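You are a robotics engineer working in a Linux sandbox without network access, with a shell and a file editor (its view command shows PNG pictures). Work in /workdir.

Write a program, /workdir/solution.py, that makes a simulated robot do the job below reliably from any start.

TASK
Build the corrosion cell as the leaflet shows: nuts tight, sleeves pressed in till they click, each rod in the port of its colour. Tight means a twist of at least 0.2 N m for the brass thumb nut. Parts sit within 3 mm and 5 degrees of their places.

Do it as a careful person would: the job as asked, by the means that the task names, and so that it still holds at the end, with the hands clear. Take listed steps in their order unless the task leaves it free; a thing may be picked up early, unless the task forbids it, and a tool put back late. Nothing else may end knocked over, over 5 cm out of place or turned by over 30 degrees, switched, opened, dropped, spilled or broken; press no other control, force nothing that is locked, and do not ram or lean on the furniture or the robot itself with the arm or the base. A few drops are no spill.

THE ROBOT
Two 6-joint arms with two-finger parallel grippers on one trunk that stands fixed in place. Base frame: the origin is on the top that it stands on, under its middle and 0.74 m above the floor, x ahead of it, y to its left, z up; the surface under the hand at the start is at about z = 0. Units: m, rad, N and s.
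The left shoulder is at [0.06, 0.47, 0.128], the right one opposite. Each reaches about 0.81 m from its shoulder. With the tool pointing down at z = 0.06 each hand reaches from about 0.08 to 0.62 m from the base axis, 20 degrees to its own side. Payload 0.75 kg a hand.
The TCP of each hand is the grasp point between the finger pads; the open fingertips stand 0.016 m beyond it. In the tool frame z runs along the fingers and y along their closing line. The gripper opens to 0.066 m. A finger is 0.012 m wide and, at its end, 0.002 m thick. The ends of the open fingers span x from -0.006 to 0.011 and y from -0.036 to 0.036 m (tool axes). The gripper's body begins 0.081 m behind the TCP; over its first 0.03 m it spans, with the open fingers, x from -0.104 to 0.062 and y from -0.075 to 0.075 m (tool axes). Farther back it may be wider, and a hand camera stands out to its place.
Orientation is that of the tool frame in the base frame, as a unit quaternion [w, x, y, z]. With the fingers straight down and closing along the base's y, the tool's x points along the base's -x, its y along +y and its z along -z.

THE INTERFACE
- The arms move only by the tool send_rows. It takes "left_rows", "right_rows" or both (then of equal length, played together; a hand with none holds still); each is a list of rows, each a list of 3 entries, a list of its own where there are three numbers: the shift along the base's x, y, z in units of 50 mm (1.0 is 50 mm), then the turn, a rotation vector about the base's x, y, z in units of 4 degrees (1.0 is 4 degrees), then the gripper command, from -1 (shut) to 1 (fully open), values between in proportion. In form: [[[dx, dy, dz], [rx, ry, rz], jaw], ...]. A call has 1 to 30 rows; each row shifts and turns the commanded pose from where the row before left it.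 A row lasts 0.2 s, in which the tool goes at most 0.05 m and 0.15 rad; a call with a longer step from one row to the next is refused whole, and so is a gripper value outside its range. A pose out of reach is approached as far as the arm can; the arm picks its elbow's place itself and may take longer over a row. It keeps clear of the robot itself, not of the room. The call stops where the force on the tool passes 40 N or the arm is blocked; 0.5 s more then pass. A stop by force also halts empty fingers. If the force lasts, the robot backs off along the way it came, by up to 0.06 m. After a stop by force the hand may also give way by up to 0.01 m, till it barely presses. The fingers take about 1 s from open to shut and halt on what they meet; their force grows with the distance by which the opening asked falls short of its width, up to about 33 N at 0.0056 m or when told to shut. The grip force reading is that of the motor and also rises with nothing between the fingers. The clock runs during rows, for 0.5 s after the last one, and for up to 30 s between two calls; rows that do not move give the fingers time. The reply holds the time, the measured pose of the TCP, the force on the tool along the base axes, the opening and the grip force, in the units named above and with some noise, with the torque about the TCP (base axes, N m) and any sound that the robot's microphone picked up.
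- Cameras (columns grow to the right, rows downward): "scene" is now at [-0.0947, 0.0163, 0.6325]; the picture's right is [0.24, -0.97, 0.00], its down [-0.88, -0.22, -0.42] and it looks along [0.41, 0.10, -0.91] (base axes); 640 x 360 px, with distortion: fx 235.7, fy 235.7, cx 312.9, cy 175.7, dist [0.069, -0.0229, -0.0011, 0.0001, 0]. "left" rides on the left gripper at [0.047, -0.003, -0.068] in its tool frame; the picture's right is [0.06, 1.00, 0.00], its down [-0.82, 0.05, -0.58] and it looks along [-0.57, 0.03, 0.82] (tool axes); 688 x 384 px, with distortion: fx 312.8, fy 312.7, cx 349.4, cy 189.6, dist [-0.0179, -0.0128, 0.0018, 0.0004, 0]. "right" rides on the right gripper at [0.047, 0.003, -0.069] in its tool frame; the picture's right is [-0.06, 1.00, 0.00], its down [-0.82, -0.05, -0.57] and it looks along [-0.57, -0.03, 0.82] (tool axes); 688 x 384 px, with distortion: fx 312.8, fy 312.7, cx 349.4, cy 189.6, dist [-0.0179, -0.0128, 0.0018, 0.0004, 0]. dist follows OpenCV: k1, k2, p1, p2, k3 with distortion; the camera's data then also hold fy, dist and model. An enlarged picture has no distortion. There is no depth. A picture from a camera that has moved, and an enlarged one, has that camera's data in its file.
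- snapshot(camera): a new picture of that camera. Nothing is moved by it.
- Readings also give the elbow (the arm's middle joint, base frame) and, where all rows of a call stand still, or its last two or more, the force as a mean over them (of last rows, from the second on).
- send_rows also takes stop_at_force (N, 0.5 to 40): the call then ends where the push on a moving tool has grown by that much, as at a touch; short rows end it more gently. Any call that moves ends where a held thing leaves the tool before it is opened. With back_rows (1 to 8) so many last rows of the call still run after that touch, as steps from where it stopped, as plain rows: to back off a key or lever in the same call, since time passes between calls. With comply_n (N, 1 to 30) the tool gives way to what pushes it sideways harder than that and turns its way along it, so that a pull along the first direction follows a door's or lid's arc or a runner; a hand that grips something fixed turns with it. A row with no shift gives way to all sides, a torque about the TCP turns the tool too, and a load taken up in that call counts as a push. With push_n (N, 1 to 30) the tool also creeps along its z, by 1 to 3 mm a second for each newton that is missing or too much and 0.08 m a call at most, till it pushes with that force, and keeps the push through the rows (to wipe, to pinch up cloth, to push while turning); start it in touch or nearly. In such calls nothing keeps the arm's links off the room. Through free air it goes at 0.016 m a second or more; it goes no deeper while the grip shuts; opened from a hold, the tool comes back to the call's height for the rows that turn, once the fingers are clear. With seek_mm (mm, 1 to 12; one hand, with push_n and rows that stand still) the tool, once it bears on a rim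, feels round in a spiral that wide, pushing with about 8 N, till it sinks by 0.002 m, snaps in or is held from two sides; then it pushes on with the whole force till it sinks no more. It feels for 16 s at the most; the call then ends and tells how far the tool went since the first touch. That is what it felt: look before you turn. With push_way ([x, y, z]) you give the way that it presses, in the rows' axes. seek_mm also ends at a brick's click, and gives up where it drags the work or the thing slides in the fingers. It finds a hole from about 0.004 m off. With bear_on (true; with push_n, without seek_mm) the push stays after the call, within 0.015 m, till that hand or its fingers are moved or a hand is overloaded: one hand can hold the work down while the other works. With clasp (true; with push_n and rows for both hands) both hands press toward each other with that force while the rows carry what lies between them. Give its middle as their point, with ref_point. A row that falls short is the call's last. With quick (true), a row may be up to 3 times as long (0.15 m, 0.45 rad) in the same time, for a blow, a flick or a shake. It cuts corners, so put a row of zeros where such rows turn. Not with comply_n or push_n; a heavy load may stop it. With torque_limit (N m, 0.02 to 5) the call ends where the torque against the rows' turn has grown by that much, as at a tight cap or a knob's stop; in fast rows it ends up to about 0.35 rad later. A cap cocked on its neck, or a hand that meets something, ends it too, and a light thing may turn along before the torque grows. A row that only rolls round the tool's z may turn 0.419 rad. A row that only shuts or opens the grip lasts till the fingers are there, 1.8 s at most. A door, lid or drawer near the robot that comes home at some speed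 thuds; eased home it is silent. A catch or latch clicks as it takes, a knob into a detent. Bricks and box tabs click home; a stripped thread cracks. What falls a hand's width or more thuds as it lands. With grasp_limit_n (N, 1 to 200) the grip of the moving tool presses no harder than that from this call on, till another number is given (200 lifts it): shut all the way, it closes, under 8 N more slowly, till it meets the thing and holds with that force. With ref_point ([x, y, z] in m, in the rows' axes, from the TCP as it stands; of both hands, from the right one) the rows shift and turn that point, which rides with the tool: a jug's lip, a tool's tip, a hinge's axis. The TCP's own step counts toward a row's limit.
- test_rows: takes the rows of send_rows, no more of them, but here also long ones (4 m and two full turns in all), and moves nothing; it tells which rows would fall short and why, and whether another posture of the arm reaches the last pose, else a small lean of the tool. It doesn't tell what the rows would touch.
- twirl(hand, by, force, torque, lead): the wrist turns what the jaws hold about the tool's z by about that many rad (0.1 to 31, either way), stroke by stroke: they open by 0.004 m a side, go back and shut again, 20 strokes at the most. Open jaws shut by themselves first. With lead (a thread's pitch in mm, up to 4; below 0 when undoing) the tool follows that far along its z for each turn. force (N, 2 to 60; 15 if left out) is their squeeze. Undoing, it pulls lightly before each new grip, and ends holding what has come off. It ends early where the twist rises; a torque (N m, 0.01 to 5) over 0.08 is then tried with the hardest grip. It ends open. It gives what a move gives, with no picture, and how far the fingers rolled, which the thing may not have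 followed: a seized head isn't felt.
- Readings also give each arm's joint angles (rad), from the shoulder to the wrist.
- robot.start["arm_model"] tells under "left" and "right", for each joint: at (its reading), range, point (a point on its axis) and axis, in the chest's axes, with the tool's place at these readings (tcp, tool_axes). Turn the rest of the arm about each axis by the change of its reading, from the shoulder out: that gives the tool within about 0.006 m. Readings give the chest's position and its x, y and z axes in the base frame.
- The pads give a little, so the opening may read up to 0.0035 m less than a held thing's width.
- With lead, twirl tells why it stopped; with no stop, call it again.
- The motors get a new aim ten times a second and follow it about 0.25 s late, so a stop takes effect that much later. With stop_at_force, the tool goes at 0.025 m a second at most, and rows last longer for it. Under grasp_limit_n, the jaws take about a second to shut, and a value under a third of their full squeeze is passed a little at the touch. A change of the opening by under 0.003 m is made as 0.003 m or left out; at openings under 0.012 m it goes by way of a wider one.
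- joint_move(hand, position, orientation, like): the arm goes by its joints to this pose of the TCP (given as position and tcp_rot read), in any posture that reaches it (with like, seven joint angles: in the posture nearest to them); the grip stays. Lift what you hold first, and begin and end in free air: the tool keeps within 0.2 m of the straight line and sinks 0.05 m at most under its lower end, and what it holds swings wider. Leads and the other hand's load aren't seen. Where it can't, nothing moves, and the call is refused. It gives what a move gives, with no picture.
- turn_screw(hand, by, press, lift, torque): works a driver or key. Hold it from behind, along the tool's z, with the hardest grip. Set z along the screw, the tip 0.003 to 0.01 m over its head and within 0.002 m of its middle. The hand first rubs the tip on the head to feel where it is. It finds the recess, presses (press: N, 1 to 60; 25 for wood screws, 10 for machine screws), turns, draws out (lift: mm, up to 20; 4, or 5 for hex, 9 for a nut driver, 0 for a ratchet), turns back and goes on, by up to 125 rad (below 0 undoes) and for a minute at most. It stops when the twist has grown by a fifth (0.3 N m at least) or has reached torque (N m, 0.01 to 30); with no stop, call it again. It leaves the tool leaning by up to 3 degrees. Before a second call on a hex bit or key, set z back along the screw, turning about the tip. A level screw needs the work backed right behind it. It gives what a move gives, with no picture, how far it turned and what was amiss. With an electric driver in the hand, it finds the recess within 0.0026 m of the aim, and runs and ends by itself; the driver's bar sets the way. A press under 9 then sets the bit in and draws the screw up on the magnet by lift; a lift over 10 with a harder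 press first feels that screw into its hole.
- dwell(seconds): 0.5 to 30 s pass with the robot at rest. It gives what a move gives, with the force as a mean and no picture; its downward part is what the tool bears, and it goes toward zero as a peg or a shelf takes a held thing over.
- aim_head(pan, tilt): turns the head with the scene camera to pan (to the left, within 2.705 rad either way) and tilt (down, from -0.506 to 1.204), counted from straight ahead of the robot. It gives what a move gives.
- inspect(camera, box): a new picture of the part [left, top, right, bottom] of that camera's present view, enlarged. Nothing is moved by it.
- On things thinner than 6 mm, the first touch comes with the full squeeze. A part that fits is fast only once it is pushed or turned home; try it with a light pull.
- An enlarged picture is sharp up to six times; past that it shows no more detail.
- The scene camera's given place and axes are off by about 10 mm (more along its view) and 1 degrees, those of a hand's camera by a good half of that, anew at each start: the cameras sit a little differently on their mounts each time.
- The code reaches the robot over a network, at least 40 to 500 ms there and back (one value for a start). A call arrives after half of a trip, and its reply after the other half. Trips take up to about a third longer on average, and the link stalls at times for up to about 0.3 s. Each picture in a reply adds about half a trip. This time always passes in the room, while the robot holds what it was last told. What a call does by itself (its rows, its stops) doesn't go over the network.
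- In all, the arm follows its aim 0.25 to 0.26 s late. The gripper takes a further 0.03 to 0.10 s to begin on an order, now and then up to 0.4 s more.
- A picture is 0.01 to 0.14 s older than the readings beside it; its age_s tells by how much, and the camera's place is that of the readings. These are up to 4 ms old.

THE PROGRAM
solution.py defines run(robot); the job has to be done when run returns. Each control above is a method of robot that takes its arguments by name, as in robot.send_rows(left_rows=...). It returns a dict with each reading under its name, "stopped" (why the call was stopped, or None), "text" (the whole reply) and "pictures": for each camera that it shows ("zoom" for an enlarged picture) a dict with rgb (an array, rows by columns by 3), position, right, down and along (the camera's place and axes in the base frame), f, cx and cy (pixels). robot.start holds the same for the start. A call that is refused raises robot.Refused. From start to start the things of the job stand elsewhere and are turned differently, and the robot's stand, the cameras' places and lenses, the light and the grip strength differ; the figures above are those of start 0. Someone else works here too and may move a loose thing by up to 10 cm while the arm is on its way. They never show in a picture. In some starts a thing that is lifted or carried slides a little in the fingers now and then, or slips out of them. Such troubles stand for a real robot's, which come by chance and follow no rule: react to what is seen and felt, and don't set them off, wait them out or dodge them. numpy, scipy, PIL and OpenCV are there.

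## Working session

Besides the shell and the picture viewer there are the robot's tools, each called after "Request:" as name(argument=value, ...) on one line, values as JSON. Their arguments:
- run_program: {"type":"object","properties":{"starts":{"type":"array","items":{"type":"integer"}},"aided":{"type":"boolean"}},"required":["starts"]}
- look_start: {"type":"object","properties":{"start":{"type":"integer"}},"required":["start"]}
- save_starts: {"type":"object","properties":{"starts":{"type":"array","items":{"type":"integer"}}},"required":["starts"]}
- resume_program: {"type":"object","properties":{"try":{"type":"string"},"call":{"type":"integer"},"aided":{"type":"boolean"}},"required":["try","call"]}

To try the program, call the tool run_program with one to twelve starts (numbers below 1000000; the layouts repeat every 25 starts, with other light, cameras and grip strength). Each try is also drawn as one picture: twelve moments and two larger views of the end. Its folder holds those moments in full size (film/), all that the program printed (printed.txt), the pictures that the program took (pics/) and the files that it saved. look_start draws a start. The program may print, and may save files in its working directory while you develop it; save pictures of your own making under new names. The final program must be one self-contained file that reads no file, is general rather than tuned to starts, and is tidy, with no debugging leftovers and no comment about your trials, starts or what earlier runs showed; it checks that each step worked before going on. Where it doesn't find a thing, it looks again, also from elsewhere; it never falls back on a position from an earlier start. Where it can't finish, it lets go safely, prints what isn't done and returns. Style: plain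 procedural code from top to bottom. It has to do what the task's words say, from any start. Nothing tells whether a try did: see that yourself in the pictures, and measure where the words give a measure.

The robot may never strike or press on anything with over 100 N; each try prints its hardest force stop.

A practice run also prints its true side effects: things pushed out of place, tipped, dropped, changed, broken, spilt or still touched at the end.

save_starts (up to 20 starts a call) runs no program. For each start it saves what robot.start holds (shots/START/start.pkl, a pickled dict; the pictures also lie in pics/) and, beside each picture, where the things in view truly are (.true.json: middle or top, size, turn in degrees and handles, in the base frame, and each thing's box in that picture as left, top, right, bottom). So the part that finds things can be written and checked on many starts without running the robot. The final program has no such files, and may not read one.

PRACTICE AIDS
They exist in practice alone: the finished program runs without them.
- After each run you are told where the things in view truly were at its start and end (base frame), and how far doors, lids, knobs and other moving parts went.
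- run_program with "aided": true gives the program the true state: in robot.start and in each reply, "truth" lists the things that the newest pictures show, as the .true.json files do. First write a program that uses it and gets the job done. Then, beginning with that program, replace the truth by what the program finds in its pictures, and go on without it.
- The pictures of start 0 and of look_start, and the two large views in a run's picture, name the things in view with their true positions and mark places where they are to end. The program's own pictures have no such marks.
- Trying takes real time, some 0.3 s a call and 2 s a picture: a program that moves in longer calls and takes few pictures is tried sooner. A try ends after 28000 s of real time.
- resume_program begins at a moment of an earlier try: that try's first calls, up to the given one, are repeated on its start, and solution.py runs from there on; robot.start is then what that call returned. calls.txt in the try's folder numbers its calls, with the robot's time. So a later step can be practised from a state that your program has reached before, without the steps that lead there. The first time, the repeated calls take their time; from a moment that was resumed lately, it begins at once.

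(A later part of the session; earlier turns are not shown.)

```bash
cd /workdir; ls; wc -l src/*; cat build.sh; ls runs | tail -5; ls my
```

```text
__pycache__
build.sh
my
pics
runs
shots
solution.py
src
start0
  152 src/a_geometry.py
  193 src/b_parts.py
  217 src/c_vision.py
  285 src/d_motion.py
  141 src/e_look.py
  228 src/f_find.py
  313 src/g_handle.py
  151 src/h_survey.py
  264 src/i_steps.py
  103 src/z_main.py
 2047 total
#!/bin/bash
# build.sh dev [extra main]  -> development build;  build.sh final -> final program
cd /workdir
join() { for f in src/[a-z]_*.py; do sed -e :a -e '/^\n*$/{$d;N;ba' -e '}' "$f"; echo; echo; done | sed -e :a -e '/^\n*$/{$d;N;ba' -e '}'; }
if [ "$1" = final ]; then join | grep -vE '^\s*note\(' > solution.py; else shift; (join; echo; cat my/z_hooks.py "$@") > solution.py; fi
python3 -m py_compile solution.py && echo built $(wc -l < solution.py)
033_start38
033_start44
033_start6
033_start8
034_start10
__pycache__
a.png
b.png
backup
dev.py
devlib.py
e1.py
e2.py
e3.py
e4.py
e5.py
e6.py
e7.py
e8.py
ed.py
fing0.py
fing1.py
kin.py
leaflets.pkl
lg.sh
lidba.py
lidposes.pkl
m0.png
m0.txt
m1.txt
m12.png
m18.png
m6.png
meas1.py
meas2.py
meas3.py
mock.py
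mont.py
o1.png
o2.png
show.py
sv.py
t1.py
t10.py
t11.py
t12.py
t13.py
t14.py
t15.py
t16.py
t17.py
t18.py
t19.py
t2.py
t20.py
t21.py
t22.py
t23.py
t24.py
t25.py
t26.py
t27.py
t28.py
t29.py
t3.py
t30.py
t31.py
t32.py
t33.py
t4.py
t40.py
t41.py
t42.py
t43.py
t5.py
t6.py
t7.py
t8.py
t9.py
tile.py
vis0.py
x1.py
x10.py
x11.py
x12.py
x13.py
x14.py
x15.py
x16.py
x17.py
x2.py
x3.py
x4.py
x5.py
x6.py
x7.py
x8.py
x9.py
x_common.py
y1.py
y2.py
y3.py
z_hooks.py
```

```bash
cd /workdir; cat src/a_geometry.py src/b_parts.py
```

```text
"""Builds the corrosion cell: jar, gasket, lid, thumb nuts, port sleeves and rods.

The scene camera finds the parts roughly. Each hand camera is calibrated against
its own fingers and a large part, and then measures every part and every seat by
fitting a model of its edges. Poses are 4 x 4 matrices in the base frame.
"""
import functools
import math
import re

import cv2
import numpy as np
from scipy.optimize import linear_sum_assignment
from scipy.spatial.transform import Rotation

MM = 0.001
DEG = math.pi / 180
UP = np.array([0.0, 0.0, 1.0])


# ---------------------------------------------------------------- poses

def rot_y(a):
    c, s = math.cos(a), math.sin(a)
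    return np.array([[c, 0, s], [0, 1, 0], [-s, 0, c]])


def rot_z(a):
    c, s = math.cos(a), math.sin(a)
    return np.array([[c, -s, 0], [s, c, 0], [0, 0, 1]])


def rot_exp(w):
    return cv2.Rodrigues(np.array(w, float))[0]


def rot_log(R):
    return Rotation.from_matrix(R).as_rotvec()


def pose(p=(0, 0, 0), R=None):
    T = np.eye(4)
    T[:3, 3] = p
    if R is not None:
        T[:3, :3] = R
    return T


def inverse(T):
    return pose(-T[:3, :3].T @ T[:3, 3], T[:3, :3].T)


def apply(T, points):
    return np.asarray(points) @ T[:3, :3].T + T[:3, 3]


def shifted(T, d):
    return pose(T[:3, 3] + d, T[:3, :3])


def raised(T, height):
    return shifted(T, height * UP)


def nudged(T, x):
    """T shifted by x[:3] and turned by x[3:] in its own axes."""
    return T @ pose(x[:3], rot_exp(x[3:6]))


def difference(A, B):
    """The nudge that takes pose A to pose B."""
    D = inverse(A) @ B
    return np.r_[D[:3, 3], rot_log(D[:3, :3])]


def upright(x, y, z=0.0, yaw=0.0):
    return pose((x, y, z), rot_z(yaw))


def yaw_of(T):
    return math.atan2(T[1, 0] - T[0, 1], T[0, 0] + T[1, 1])


def tilt_of(T):
    return math.acos(min(1.0, max(-1.0, T[2, 2])))


def wrap(a):
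    return (a + math.pi) % (2 * math.pi) - math.pi


def polar(radius, angle):
    return radius * math.cos(angle), radius * math.sin(angle)


def length(v):
    return float(np.linalg.norm(v))


def apart(A, B):
    """Level distance between two poses."""
    return length(A[:2, 3] - B[:2, 3])


# ---------------------------------------------------------------- the arms

SHOULDER = {"left": np.array([0.06, 0.47, 0.128]), "right": np.array([0.06, -0.47, 0.128])}
UPPER_ARM = np.array([0.05955, 0.0, 0.3])
FOREARM = 0.3
HAND = 0.1997
JOINT_LOW = np.array([-3.0, -1.78, 0.23, -2.0, 0.25, -3.0])
JOINT_HIGH = np.array([3.0, 1.19, 2.75, 2.0, 2.17, 3.0])
RAIL = [(x, y, -0.078) for x in (-0.029, 0.029) for y in (-0.075, 0.0, 0.075)]
KEEP_OUT = 0.116        # the robot does not bring the gripper's rail nearer than this to the arm's base
CAMERA_MOUNT = {
    side: pose((0.047, -0.0027 * s, -0.0688), rot_z(-3.44 * DEG * s) @ rot_y(-0.6125) @ rot_z(math.pi / 2))
    for side, s in (("left", 1), ("right", -1))}


def forward(side, q):
    R = rot_z(q[0]) @ rot_y(q[1])
    p = SHOULDER[side] + R @ UPPER_ARM
    R = R @ rot_y(q[2])
    p = p + R[:, 2] * FOREARM
    R = R @ rot_z(q[3]) @ rot_y(q[4]) @ rot_z(q[5])
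    return pose(p + R[:, 2] * HAND, R)


def backward(side, T):
    """Joint angles for a tool pose, elbow up; None beyond the arm's length."""
    w = T[:3, 3] - T[:3, 2] * HAND - SHOULDER[side]
    upper, crook = length(UPPER_ARM), math.atan2(UPPER_ARM[0], UPPER_ARM[2])
    c = (w @ w - upper ** 2 - FOREARM ** 2) / (2 * upper * FOREARM)
    if abs(c) > 1:
        return None
    bend = math.acos(c)
    waist = math.atan2(w[1], w[0])
    lean = math.atan2(math.hypot(w[0], w[1]), w[2]) - math.atan2(FOREARM * math.sin(bend), upper + FOREARM * c)
    M = (rot_z(waist) @ rot_y(lean + bend)).T @ T[:3, :3]
    return np.array([waist, lean - crook, bend + crook, math.atan2(M[1, 2], M[0, 2]),
                     math.acos(min(1.0, max(-1.0, M[2, 2]))), math.atan2(M[2, 1], -M[2, 0])])


def tool_axes(heading, pitch=0.0):
    """Fingers down, the camera looking toward heading; with pitch the fingertips lead that way."""
    return rot_z(heading) @ rot_y(math.pi - pitch)


def bearing(side, p):
    return math.atan2(p[1] - SHOULDER[side][1], p[0] - SHOULDER[side][0])


# ---------------------------------------------------------------- the parts
# Sizes in mm, from the middle of each part's foot.

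STUDS = [polar(65, a * DEG) for a in (0, 125, -125)]
PORTS = [("green", (0, 0, 28.2))] + [
    (colour, polar(33, a * DEG) + (10.0,))
    for colour, a in (("red", 72), ("red", 288), ("yellow", 216), ("blue", 144), ("purple", 0))]
JAR_SEAT, GASKET_SEAT, LID_SEAT, NUT_SEAT, ROD_SEAT = 9, 83, 94, 104, 31
SPIGOT = 9
KEYED = ("stand", "lid")
RACK_DEPTH = 36 * MM
RACK_SLOTS = (np.arange(6) - 2.5) * 46 * MM


def part_model(rims, flanks, solids, tubes=None, faint=6.0):
    """Edges to be seen, and tubes (x, y, z0, z1, outer radius, inner radius) to keep clear of."""
    tubes = [s + (-99,) for s in solids] if tubes is None else tubes
    rims, flanks, solids, tubes = ([tuple(v * MM for v in e) for e in es] for es in (rims, flanks, solids, tubes))
    return {"rims": rims, "flanks": flanks, "solids": solids, "tubes": np.array(tubes), "faint": faint,
            "middle": float(np.mean([r[2] for r in rims])), "top": max(t[3] for t in tubes),
            "radius": max(math.hypot(t[0], t[1]) + t[4] for t in tubes)}


def rod_kind(colour):
    return "long rod" if colour == "green" else "rod"


def rod_model(shaft):
    """A shaft of this length under a chamfered cap with a pin."""
    return part_model([(0, 0, shaft + 26, 7.15), (0, 0, shaft + 25.2, 7.95), (0, 0, shaft + 1, 7.95), (0, 0, 3.6, 3.97)],
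                      [(0, 0, shaft + 2, shaft + 24, 7.95), (0, 0, 5, shaft - 1, 3.97)],
                      [(0, 0, 3, shaft + 1, 3.9), (0, 0, shaft + 1, shaft + 25.2, 7.9), (0, 0, shaft + 25, shaft + 26, 7.05),
                       (0, 0, shaft + 26, shaft + 36, 3)])


MODELS = {
    "stand": part_model([(0, 0, 15.4, 77.4), (0, 0, 15.4, 52)] + [(x, y, 120, 3) for x, y in STUDS],
                        [(x, y, 22, 116, 3.95) for x, y in STUDS],
                        [(0, 0, 0, 15.4, 77.4)] + [(x, y, 0, 119, 3.95) for x, y in STUDS], faint=5.0),
    "jar": part_model([(0, 0, 81.5, 50), (0, 0, 81.5, 47.1), (0, 0, 0.3, 50), (0, 0, 3, 47.1)],
                      [(0, 0, 5, 78, 50)], [], [(0, 0, 0, 82, 50, 47), (0, 0, 0, 3, 50, -99)], faint=2.5),
    "gasket": part_model([(0, 0, 10.9, 55.8), (0, 0, 10.9, 43.8)], [], [], [(0, 0, 0, 11, 56, 44)]),
    "lid": part_model([(0, 0, 10, 78.1), (0, 0, 28.2, 13.7)] + [(x, y, 10, 13.83) for _, (x, y, _) in PORTS[1:]]
                      + [(x, y, 9.5, 4.5) for x, y in STUDS], [],
                      [(0, 0, 0, 9.5, 78), (0, 0, 0, 28.2, 13.9)]),
    "nut": part_model([(0, 0, 15.5, 13), (0, 0, 15.5, 5.1), (0, 0, 14.7, 4.3), (0, 0, 4.2, 13.5)], [],
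                      [(0, 0, 4.5, 15, 13.0), (0, 0, 0, 4.5, 8)], [(0, 0, 0, 16, 13.8, -99)]),
    "sleeve": part_model([(0, 0, 22.4, 10.45), (0, 0, 22.1, 4.3), (0, 0, 9.3, 10.45), (0, 0, 0.5, 6.7)],
                         [(0, 0, 10, 21.5, 10.5), (0, 0, 3, 8, 7)], [(0, 0, 9, 22.4, 10.35), (0, 0, 1.5, 9, 6.9)]),
    "rod": rod_model(87),
    "long rod": rod_model(105),
}

# How each part is handled: the height of the pinch on the part, how far the fingertips reach past it,
# its distance from the part's axis, the width there, the opening before, and how far the part is lifted;
# then the heights over its seat at which it arrives, at which it enters and at which it comes to rest.
HANDLING = {
    kind: dict(zip(("height", "depth", "aside", "width", "opening", "lift", "rise", "entry", "rest"), np.array(mm) * MM))
    for kind, mm in {
        "jar": (70, 10, 48.5, 3, 24, 40, 128, 6.4, 0), "gasket": (6.5, 4, 50, 12, 26, 40, 54, 8, 0),
        "lid": (20.5, 6, 0, 28, 44, 40, 50, 26, 0), "nut": (11, 6, 0, 27, 42, 40, 52, 16, 7.5),
        "sleeve": (17, 5, 0, 21, 35, 40, 52, 9, 1), "rod": (106, 7, 0, 16, 28, 55, 101, 87, 1),
        "long rod": (123, 8, 0, 16, 28, 55, 119, 105, 1)}.items()}


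def new_things():
    """Everything on the bench. A thing's pose is None till it is found, its seat till it is part of the cell."""
    kinds = ["leaflet", "rack", "stand", "jar", "gasket", "lid"] + ["nut"] * len(STUDS) + ["sleeve"] * len(PORTS)
    things = [{"kind": kind, "name": kind} for kind in kinds]
    things += [{"kind": rod_kind(colour), "name": colour + " rod", "colour": colour} for colour, _ in PORTS]
    return [dict(thing, pose=None, doubt=0.035, seat=np.eye(4) if thing["kind"] == "stand" else None,
                 fast=False, tried=[]) for thing in things]


def loose(things, kind):
    """The things of a kind that are not yet part of the cell."""
    return [thing for thing in things if kind in thing["kind"] and thing["seat"] is None]


def the(things, kind):
    return next(thing for thing in things if thing["kind"] == kind)


def cell_mark(things):
    """The part by which the cell is best seen."""
    return the(things, "stand" if loose(things, "lid") else "lid")


def set_pose(things, part, T):
    """Gives a part a new pose, or None; the parts of the cell move as one."""
    part["pose"] = T
    if part["seat"] is not None:
        for thing in things:
            if thing["seat"] is not None:
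                thing["pose"] = None if T is None else T @ inverse(part["seat"]) @ thing["seat"]


# ---------------------------------------------------------------- keeping clear

FULL_OPENING = 66 * MM
SPARE = 6 * MM      # by so much the balls that cover the gripper's body exceed it
TIP = np.array([2.5, 0.0, 16.0]) * MM
FINGER_EDGES = np.array([[(7.5, 1.73, 16), (14.91, 17.79, -20)], [(7.5, -0.08, 16), (-2.5, -0.08, 16)],
                         [(-2.5, -0.08, 16), (-18.71, 4.6, -30)]]) * MM
ROBOT_FEET = [(0, 0, 0, 0.03, 0.055, -1), (0, 0, 0, 0.13, 0.045, -1)] + [
    (x, y, 0, top, radius, -1) for x, y, _ in SHOULDER.values() for top, radius in ((0.02, 0.112), (0.16, 0.062))]
MAST = (pose((-0.08, 0, 0.36), rot_y(-0.31)), (0.035, 0.035, 0.3))


def finger_section(h):
    """Least and most x and y of a shut finger, h mm behind its tip."""
    return -2.5 - 0.352 * h, 7.5 + 0.21 * h + 0.4 * max(0, h - 48), 0.1 * h, min(1.7 + 0.446 * h, 14 + 0.13 * h)


def lattice(x0, x1, y0, y1, z0, z1, step):
    axes = [np.linspace(a, b, int(math.ceil((b - a) / step)) + 1) for a, b in ((x0, x1), (y0, y1), (z0, z1))]
    return np.stack(np.meshgrid(*axes), -1).reshape(-1, 3)


def padded(points, margin):
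    return np.c_[points, np.full(len(points), margin)] * MM


FINGER_POINTS = np.vstack([padded(lattice(*finger_section(h), 16 - h, 16 - h, 5 + 0.1 * h), 0.06 * h)
                           for h in (0, 5, 11, 18, 26, 35, 45, 55, 66, 78)])
BODY_POINTS = np.vstack([
    padded(lattice(-18, 18, -68, 68, -84, -71, 13), 11), padded(lattice(-20, 10, -12, 12, -190, -100, 30), 24),
    padded(lattice(34, 54, 0, 0, -79, -79, 10), 18), padded(lattice(-92, -48, -12, 12, -122, -106, 24), 21)])


def hand_points(opening):
    """Balls (x, y, z, radius) that cover the gripper, in the tool's frame."""
    finger = FINGER_POINTS + (0, opening / 2, 0, 0)
    return np.vstack([finger, finger * (1, -1, 1, 1), BODY_POINTS])


def load_points(kind, grip):
    """Balls that cover a part held at this pose in the tool's frame."""
    points = []
    for x, y, z0, z1, radius, _ in MODELS[kind]["tubes"]:
        a = np.linspace(0, 2 * math.pi, 24 if radius > 0.02 else 6, endpoint=False)
        for z in np.linspace(z0, z1, 2 + int((z1 - z0) / 0.015)):
            points.append(np.c_[x + radius * np.cos(a), y + radius * np.sin(a), np.full(len(a), z)])
    points = apply(grip, np.vstack(points))
    return np.c_[points, np.full(len(points), 0.005)]


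def obstacles(things, without=()):
    """Upright tubes and boxes (pose, half sizes) for the robot's own stand and the things on the bench."""
    tubes, boxes = list(ROBOT_FEET), [MAST]
    for thing in things:
        T, pad = thing["pose"], thing["doubt"]
        if any(thing is other for other in without) or T is None:
            continue
        if thing["kind"] == "leaflet":
            boxes.append((T @ pose((0.088, 0, 0.125), rot_y(0.548)), np.add((0.012, 0.22, 0.158), pad)))
            boxes.append((T @ pose((0.14, 0, 0.04)), np.add((0.08, 0.21, 0.05), pad)))
        elif thing["kind"] == "rack":
            boxes.append((T @ pose((0, 0, 0.02)), (0.021 + pad, 0.139 + pad, 0.023)))
        else:
            for x, y, z0, z1, outer, inner in MODELS[thing["kind"]]["tubes"]:
                low, high = apply(T, [(x, y, z0), (x, y, z1)])
                if tilt_of(T) < 0.3:
                    tubes.append((*(low[:2] + high[:2]) / 2, low[2], high[2] + pad / 3, outer + pad, inner - pad))
                else:
                    boxes.append((pose((low + high) / 2, T[:3, :3]), (outer, outer, (z1 - z0) / 2)))
    return np.array(tubes), boxes


def distances(points, around):
    """Distance from each point to the nearest obstacle, the bench's top included."""
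    tubes, boxes = around
    r = np.hypot(points[:, :1] - tubes[:, 0], points[:, 1:2] - tubes[:, 1])
    a = np.maximum(r - tubes[:, 4], tubes[:, 5] - r)
    b = np.maximum(points[:, 2:3] - tubes[:, 3], tubes[:, 2] - points[:, 2:3])
    nearest = np.where((a > 0) & (b > 0), np.hypot(a, b), np.maximum(a, b)).min(1)
    for T, half in boxes:
        e = abs((points - T[:3, 3]) @ T[:3, :3]) - half
        nearest = np.minimum(nearest, np.linalg.norm(np.maximum(e, 0), axis=1) + np.minimum(e.max(1), 0))
    return nearest


def clearance(side, q, T, balls, around):
    """The least gap between the obstacles and the forearm at q or the balls of the hand at T."""
    R = rot_z(q[0]) @ rot_y(q[1])
    elbow = SHOULDER[side] + R @ UPPER_ARM
    forearm = elbow + np.outer((0, 0.1, 0.15, 0.2, 0.25, 0.3), (R @ rot_y(q[2]))[:, 2])
    points = np.vstack([apply(T, balls[:, :3]), forearm])
    radii = np.r_[balls[:, 3], np.full(len(forearm), 0.042)]
    over_bench = (points[:, 2] - radii + np.where(radii < 0.003, 0.006, 0)).min()
    return min(over_bench, (distances(points, around) - radii).min())
```

```bash
cd /workdir; cat src/c_vision.py
```

```text
# ---------------------------------------------------------------- pictures

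def given_pose(picture):
    u, _, v = np.linalg.svd(np.c_[picture["right"], picture["down"], picture["along"]])
    return pose(picture["position"], u @ v)


def make_view(picture, camera):
    """A picture with its lens and the pose of its camera."""
    return {"rgb": cv2.GaussianBlur(picture["rgb"].astype(np.float32), (0, 0), 0.7), "camera": camera,
            "f": np.array([picture["f"], picture.get("fy", picture["f"])]),
            "centre": np.array([picture["cx"], picture["cy"]]),
            "dist": np.array(picture.get("dist", np.zeros(5)), float),
            "size": np.array(picture["rgb"].shape[1::-1]), "hidden": None}


def mosaic(tiles, camera, f=950.0):
    """One view made of enlarged pictures that were taken from the same place."""
    corners = np.array([(np.array(c) - (t["cx"], t["cy"])) / t["f"] * f for t in tiles
                        for c in ((0, 0), t["rgb"].shape[1::-1])])
    centre, size = -corners.min(0), np.ptp(corners, axis=0).astype(int)
    total = np.zeros((size[1], size[0], 4), np.float32)
    for t in tiles:
        s = f / t["f"]
        M = np.array([[s, 0, centre[0] - s * t["cx"]], [0, s, centre[1] - s * t["cy"]]])
        layers = np.dstack([t["rgb"], np.ones(t["rgb"].shape[:2])]).astype(np.float32)
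        tile = cv2.warpAffine(layers, M, tuple(size.tolist()))
        both = (tile[..., 3] > 0.99) & (total[..., 3] > 0.99)
        if both.any():
            tile[..., :3] *= (total[both][:, :3] / total[both][:, 3:]).mean(0) / tile[both][:, :3].mean(0)
        total += tile
    picture = {"rgb": total[..., :3] / np.maximum(total[..., 3:], 1e-3), "f": f, "cx": centre[0], "cy": centre[1]}
    return dict(make_view(picture, camera), hidden=(total[..., 3] < 0.5).astype(np.uint8))


def project(view, points):
    """Pixels of points; those far outside the lens's field land far outside the picture."""
    X = (np.asarray(points, float) - view["camera"][:3, 3]) @ view["camera"][:3, :3]
    n = X[..., :2] / np.maximum(X[..., 2:], 0.003)
    x, y, k = n[..., 0], n[..., 1], view["dist"]
    r2 = np.minimum(x * x + y * y, 3.0)
    s = 1 + r2 * (k[0] + r2 * (k[1] + r2 * k[4]))
    xy = np.clip(x * y, -3, 3)
    bent = np.stack([x * s + 2 * k[2] * xy + k[3] * (r2 + 2 * np.minimum(x * x, 3)),
                     y * s + 2 * k[3] * xy + k[2] * (r2 + 2 * np.minimum(y * y, 3))], -1)
    return np.where(X[..., 2:] > 0.003, view["centre"] + view["f"] * bent, -1e4)


def on_plane(view, pixels, z):
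    """Where the rays through these pixels meet the level plane at height z."""
    K = np.array([[view["f"][0], 0, view["centre"][0]], [0, view["f"][1], view["centre"][1]], [0, 0, 1]])
    n = cv2.undistortPoints(np.array(pixels, float).reshape(-1, 1, 2), K, view["dist"]).reshape(-1, 2)
    rays = np.c_[n, np.ones(len(n))] @ view["camera"][:3, :3].T
    eye = view["camera"][:3, 3]
    return eye + rays * ((z - eye[2]) / np.minimum(rays[:, 2], -1e-3))[:, None]


def sample(image, pixels):
    m = np.clip(pixels, -50, 5000).astype(np.float32)
    shape = m.shape[:-1]
    m = m.reshape(-1, shape[-1], 2)
    out = cv2.remap(image, m, None, cv2.INTER_LINEAR, borderMode=cv2.BORDER_REPLICATE)
    return out.reshape(shape + image.shape[2:])


def in_sight(view, pixels, margin=3):
    ok = ((pixels > margin) & (pixels < view["size"] - 1 - margin)).all(-1)
    if view["hidden"] is not None:
        i = np.clip(pixels, 0, view["size"] - 1).astype(int)
        ok &= view["hidden"][i[..., 1], i[..., 0]] == 0
    return ok


# ---------------------------------------------------------------- fitting edge models
# A model has rims (x, y, z, radius), flanks (x, y, z0, z1, radius) of upright
# cylinders, and solids (x, y, z0, z1, radius) that hide what lies behind them.

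def blocked(solids, points, eye):
    """Which points are hidden from the eye by one of these upright cylinders."""
    out = np.zeros(len(points), bool)
    d = eye - points
    dz = np.where(abs(d[:, 2]) < 1e-9, 1e-9, d[:, 2])
    flat = np.maximum((d[:, :2] ** 2).sum(1), 1e-12)
    for x, y, z0, z1, radius in solids:
        a, b = (z0 + 0.3 * MM - points[:, 2]) / dz, (z1 - 0.3 * MM - points[:, 2]) / dz
        first, last = np.maximum(np.minimum(a, b), 0), np.minimum(np.maximum(a, b), 1)
        to = np.array([x, y]) - points[:, :2]
        t = np.clip((to * d[:, :2]).sum(1) / flat, first, np.maximum(first, last))
        out |= (first < last) & (np.linalg.norm(to - t[:, None] * d[:, :2], axis=1) < radius - 0.15 * MM)
    return out


def outline(model, T, view, others=(), spacing=3.0):
    """Visible edge points of a model at pose T: points, tangents (both in its frame) and edge numbers."""
    eye = apply(inverse(T), view["camera"][:3, 3])
    step = spacing * length(eye - (0, 0, model["middle"])) / view["f"][0]
    points, tangents, numbers = [], [], []
    for x, y, z, radius in model["rims"]:
        a = np.linspace(0, 2 * math.pi, int(np.clip(2 * math.pi * radius / step, 16, 160)), endpoint=False)
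        points.append(np.c_[x + radius * np.cos(a), y + radius * np.sin(a), np.full(len(a), z)])
        tangents.append(np.c_[-np.sin(a), np.cos(a), 0 * a])
        numbers.append(np.full(len(a), len(numbers)))
    for x, y, z0, z1, radius in model["flanks"]:
        toward = math.atan2(eye[1] - y, eye[0] - x)
        spread = math.acos(min(1.0, radius / max(math.hypot(eye[0] - x, eye[1] - y), 1e-6)))
        z = np.linspace(z0, z1, int(np.clip((z1 - z0) / step, 4, 30)) if spread > 0.3 else 0)
        both = [np.c_[np.tile(np.add((x, y), polar(radius, toward + s * spread)), (len(z), 1)), z] for s in (1, -1)]
        points.append(np.vstack(both))
        tangents.append(np.repeat([UP, -UP], len(z), axis=0))
        numbers.append(np.full(2 * len(z), len(numbers)))
    points, tangents, numbers = np.vstack(points), np.vstack(tangents), np.concatenate(numbers)
    ok = ~blocked(model["solids"], points, eye) & in_sight(view, project(view, apply(T, points)))
    for solids, S in others:
        wider = [(x, y, z0 - MM, z1 + MM, r + MM) for x, y, z0, z1, r in solids]
        ok &= ~blocked(wider, apply(inverse(S) @ T, points), apply(inverse(S), view["camera"][:3, 3]))
    return points[ok], tangents[ok], numbers[ok]


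def edge_normals(view, T, points, tangents):
    pixels = project(view, apply(T, points))
    along = project(view, apply(T, points + 1e-4 * tangents)) - pixels
    normals = np.c_[along[:, 1], -along[:, 0]]
    return pixels, normals / np.maximum(np.linalg.norm(normals, axis=1), 1e-9)[:, None]


def find_edges(view, pixels, normals, reach):
    """Offset and contrast of the clearest edge near each pixel, along its normal."""
    t = np.arange(-reach - 1, reach + 1.01, 0.5)
    profile = sample(view["rgb"], pixels[:, None] + normals[:, None] * t[:, None])
    level = profile.mean((1, 2))[:, None]
    slope = np.linalg.norm(profile[:, 3:] - profile[:, :-3], axis=2) / np.sqrt(level / 100 + 0.15)
    t = t[:-3] + 0.75
    peak = np.zeros_like(slope)
    peak[:, 1:-1] = slope[:, 1:-1] * (slope[:, 1:-1] >= slope[:, 2:]) * (slope[:, 1:-1] > slope[:, :-2])
    i = np.clip((np.sqrt(peak) / (1 + (t / reach) ** 2)).argmax(1), 1, len(t) - 2)
    k = np.arange(len(pixels))
    a, b, c = slope[k, i - 1], slope[k, i], slope[k, i + 1]
    return t[i] + 0.25 * np.clip((a - c) / np.minimum(a - 2 * b + c, -1e-6), -1, 1), peak[k, i]


def fit_edges(views, edges_of, guess, doubt, reach, faint=6.0):
    """Moves a pose from the guess till the edges lie on the pictures' edges.

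    doubt is the guess's spread along and about its own axes, reach the widest
    search in metres. Returns the pose, the share of edge points that were met
    and the pose's covariance.
    """
    doubt = np.maximum(np.array(doubt, float), 1e-7)
    T, share, weight = guess, 0.0, np.diag(1 / doubt ** 2)
    for part in (1.0, 1.0, 0.6, 0.35, 0.2, 0.1, 0.0, 0.0):
        rows, offsets, trust, scales = [], [], [], []
        for view in views:
            points, tangents = edges_of(T, view)[:2]
            if len(points) < 6:
                continue
            distance = length(apply(T, points.mean(0)) - view["camera"][:3, 3])
            window = max(2.0, part * reach * view["f"][0] / distance)
            pixels, normals = edge_normals(view, T, points, tangents)
            offset, contrast = find_edges(view, pixels, normals, window)
            rows.append(np.stack([((project(view, apply(nudged(T, 1e-5 * e), points)) - pixels) * normals).sum(1)
                                  for e in np.eye(6)], 1) / 1e-5)
            offsets.append(offset)
            trust.append(np.clip(contrast / faint - 0.5, 0, 1))
            scales.append(np.full(len(points), window / 3))
        if not rows:
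            return guess, 0.0, np.diag(doubt ** 2)
        J, offset, trust, scale = np.vstack(rows), *map(np.concatenate, (offsets, trust, scales))
        back, x = difference(T, guess), np.zeros(6)
        for widen in (3, 2, 1, 1, 1):
            w = trust / (1 + ((offset - J @ x) / (scale * widen)) ** 2) ** 2 / (3 * scale) ** 2
            weight = J.T @ (J * w[:, None]) + np.diag(1 / doubt ** 2)
            x = np.linalg.solve(weight, J.T @ (w * offset) + back / doubt ** 2)
        T = nudged(T, x)
        share = float(((abs(offset - J @ x) < 1.0) & (trust > 0.3)).mean()) * min(1.0, len(offset) / 30)
    return T, share, np.linalg.inv(weight)


def fit_model(views, model, guess, doubt, reach, others=()):
    return fit_edges(views, lambda T, view: outline(model, T, view, others), guess, doubt, reach, model["faint"])


def edge_scores(view, model, T, shifts, blur, others=()):
    """How well the model's edges meet the picture's when it is shifted by each of these."""
    points, tangents, _ = outline(model, T, view, others)
    if len(points) < 12:
        return np.zeros(len(shifts))
    some = np.linspace(0, len(points) - 1, min(len(points), 110)).astype(int)
    normals = edge_normals(view, T, points[some], tangents[some])[1]
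    pixels = project(view, apply(T, points[some]) + shifts[:, None])
    low = np.clip(pixels.min((0, 1)) - 4 * blur, 0, view["size"] - 8).astype(int)
    high = np.clip(pixels.max((0, 1)) + 4 * blur, low + 8, view["size"]).astype(int)
    soft = np.sqrt(cv2.GaussianBlur(view["rgb"][low[1]:high[1], low[0]:high[0]], (0, 0), blur) + 15) * 20
    du, dv = (sample(cv2.Sobel(soft, cv2.CV_32F, *d) / 8 * blur * 2.5, pixels - low) for d in ((1, 0), (0, 1)))
    across = np.linalg.norm(du * normals[:, :1] + dv * normals[:, 1:], axis=2)
    along = np.linalg.norm(du * normals[:, 1:] - dv * normals[:, :1], axis=2)
    seen = in_sight(view, pixels)
    return (np.tanh((across - along) / (2 * model["faint"])) * seen).sum(1) / np.maximum(seen.sum(1), 0.7 * len(some))


def search_model(view, model, guess, radius, doubt, others=(), alternatives=(), count=4):
    """Fits of a model at the best matching places within a radius of the guess or its alternatives, the best first."""
    distance = length(apply(guess, (0, 0, model["middle"])) - view["camera"][:3, 3])
    step = max(radius / 45, 0.8 * MM, 1.5 * distance / view["f"][0])
    ticks = np.arange(-int(radius / step), int(radius / step) + 1) * step
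    shifts = np.array([(x, y, 0) for x in ticks for y in ticks if math.hypot(x, y) <= radius])
    blur, starts = max(1.0, 0.6 * step * view["f"][0] / distance), []
    for T in (guess, *alternatives):
        scores = edge_scores(view, model, T, shifts, blur, others)
        for _ in range(count):
            i = scores.argmax()
            starts.append((scores[i], shifted(T, shifts[i])))
            scores[np.linalg.norm(shifts - shifts[i], axis=1) < 3 * step] = -1
    starts.sort(key=lambda start: -start[0])
    fits = [fit_model([view], model, T, doubt, 2 * step + doubt[2] / 2, others) for _, T in starts[:count]]
    return sorted(fits, key=lambda fit: -fit[1])
```

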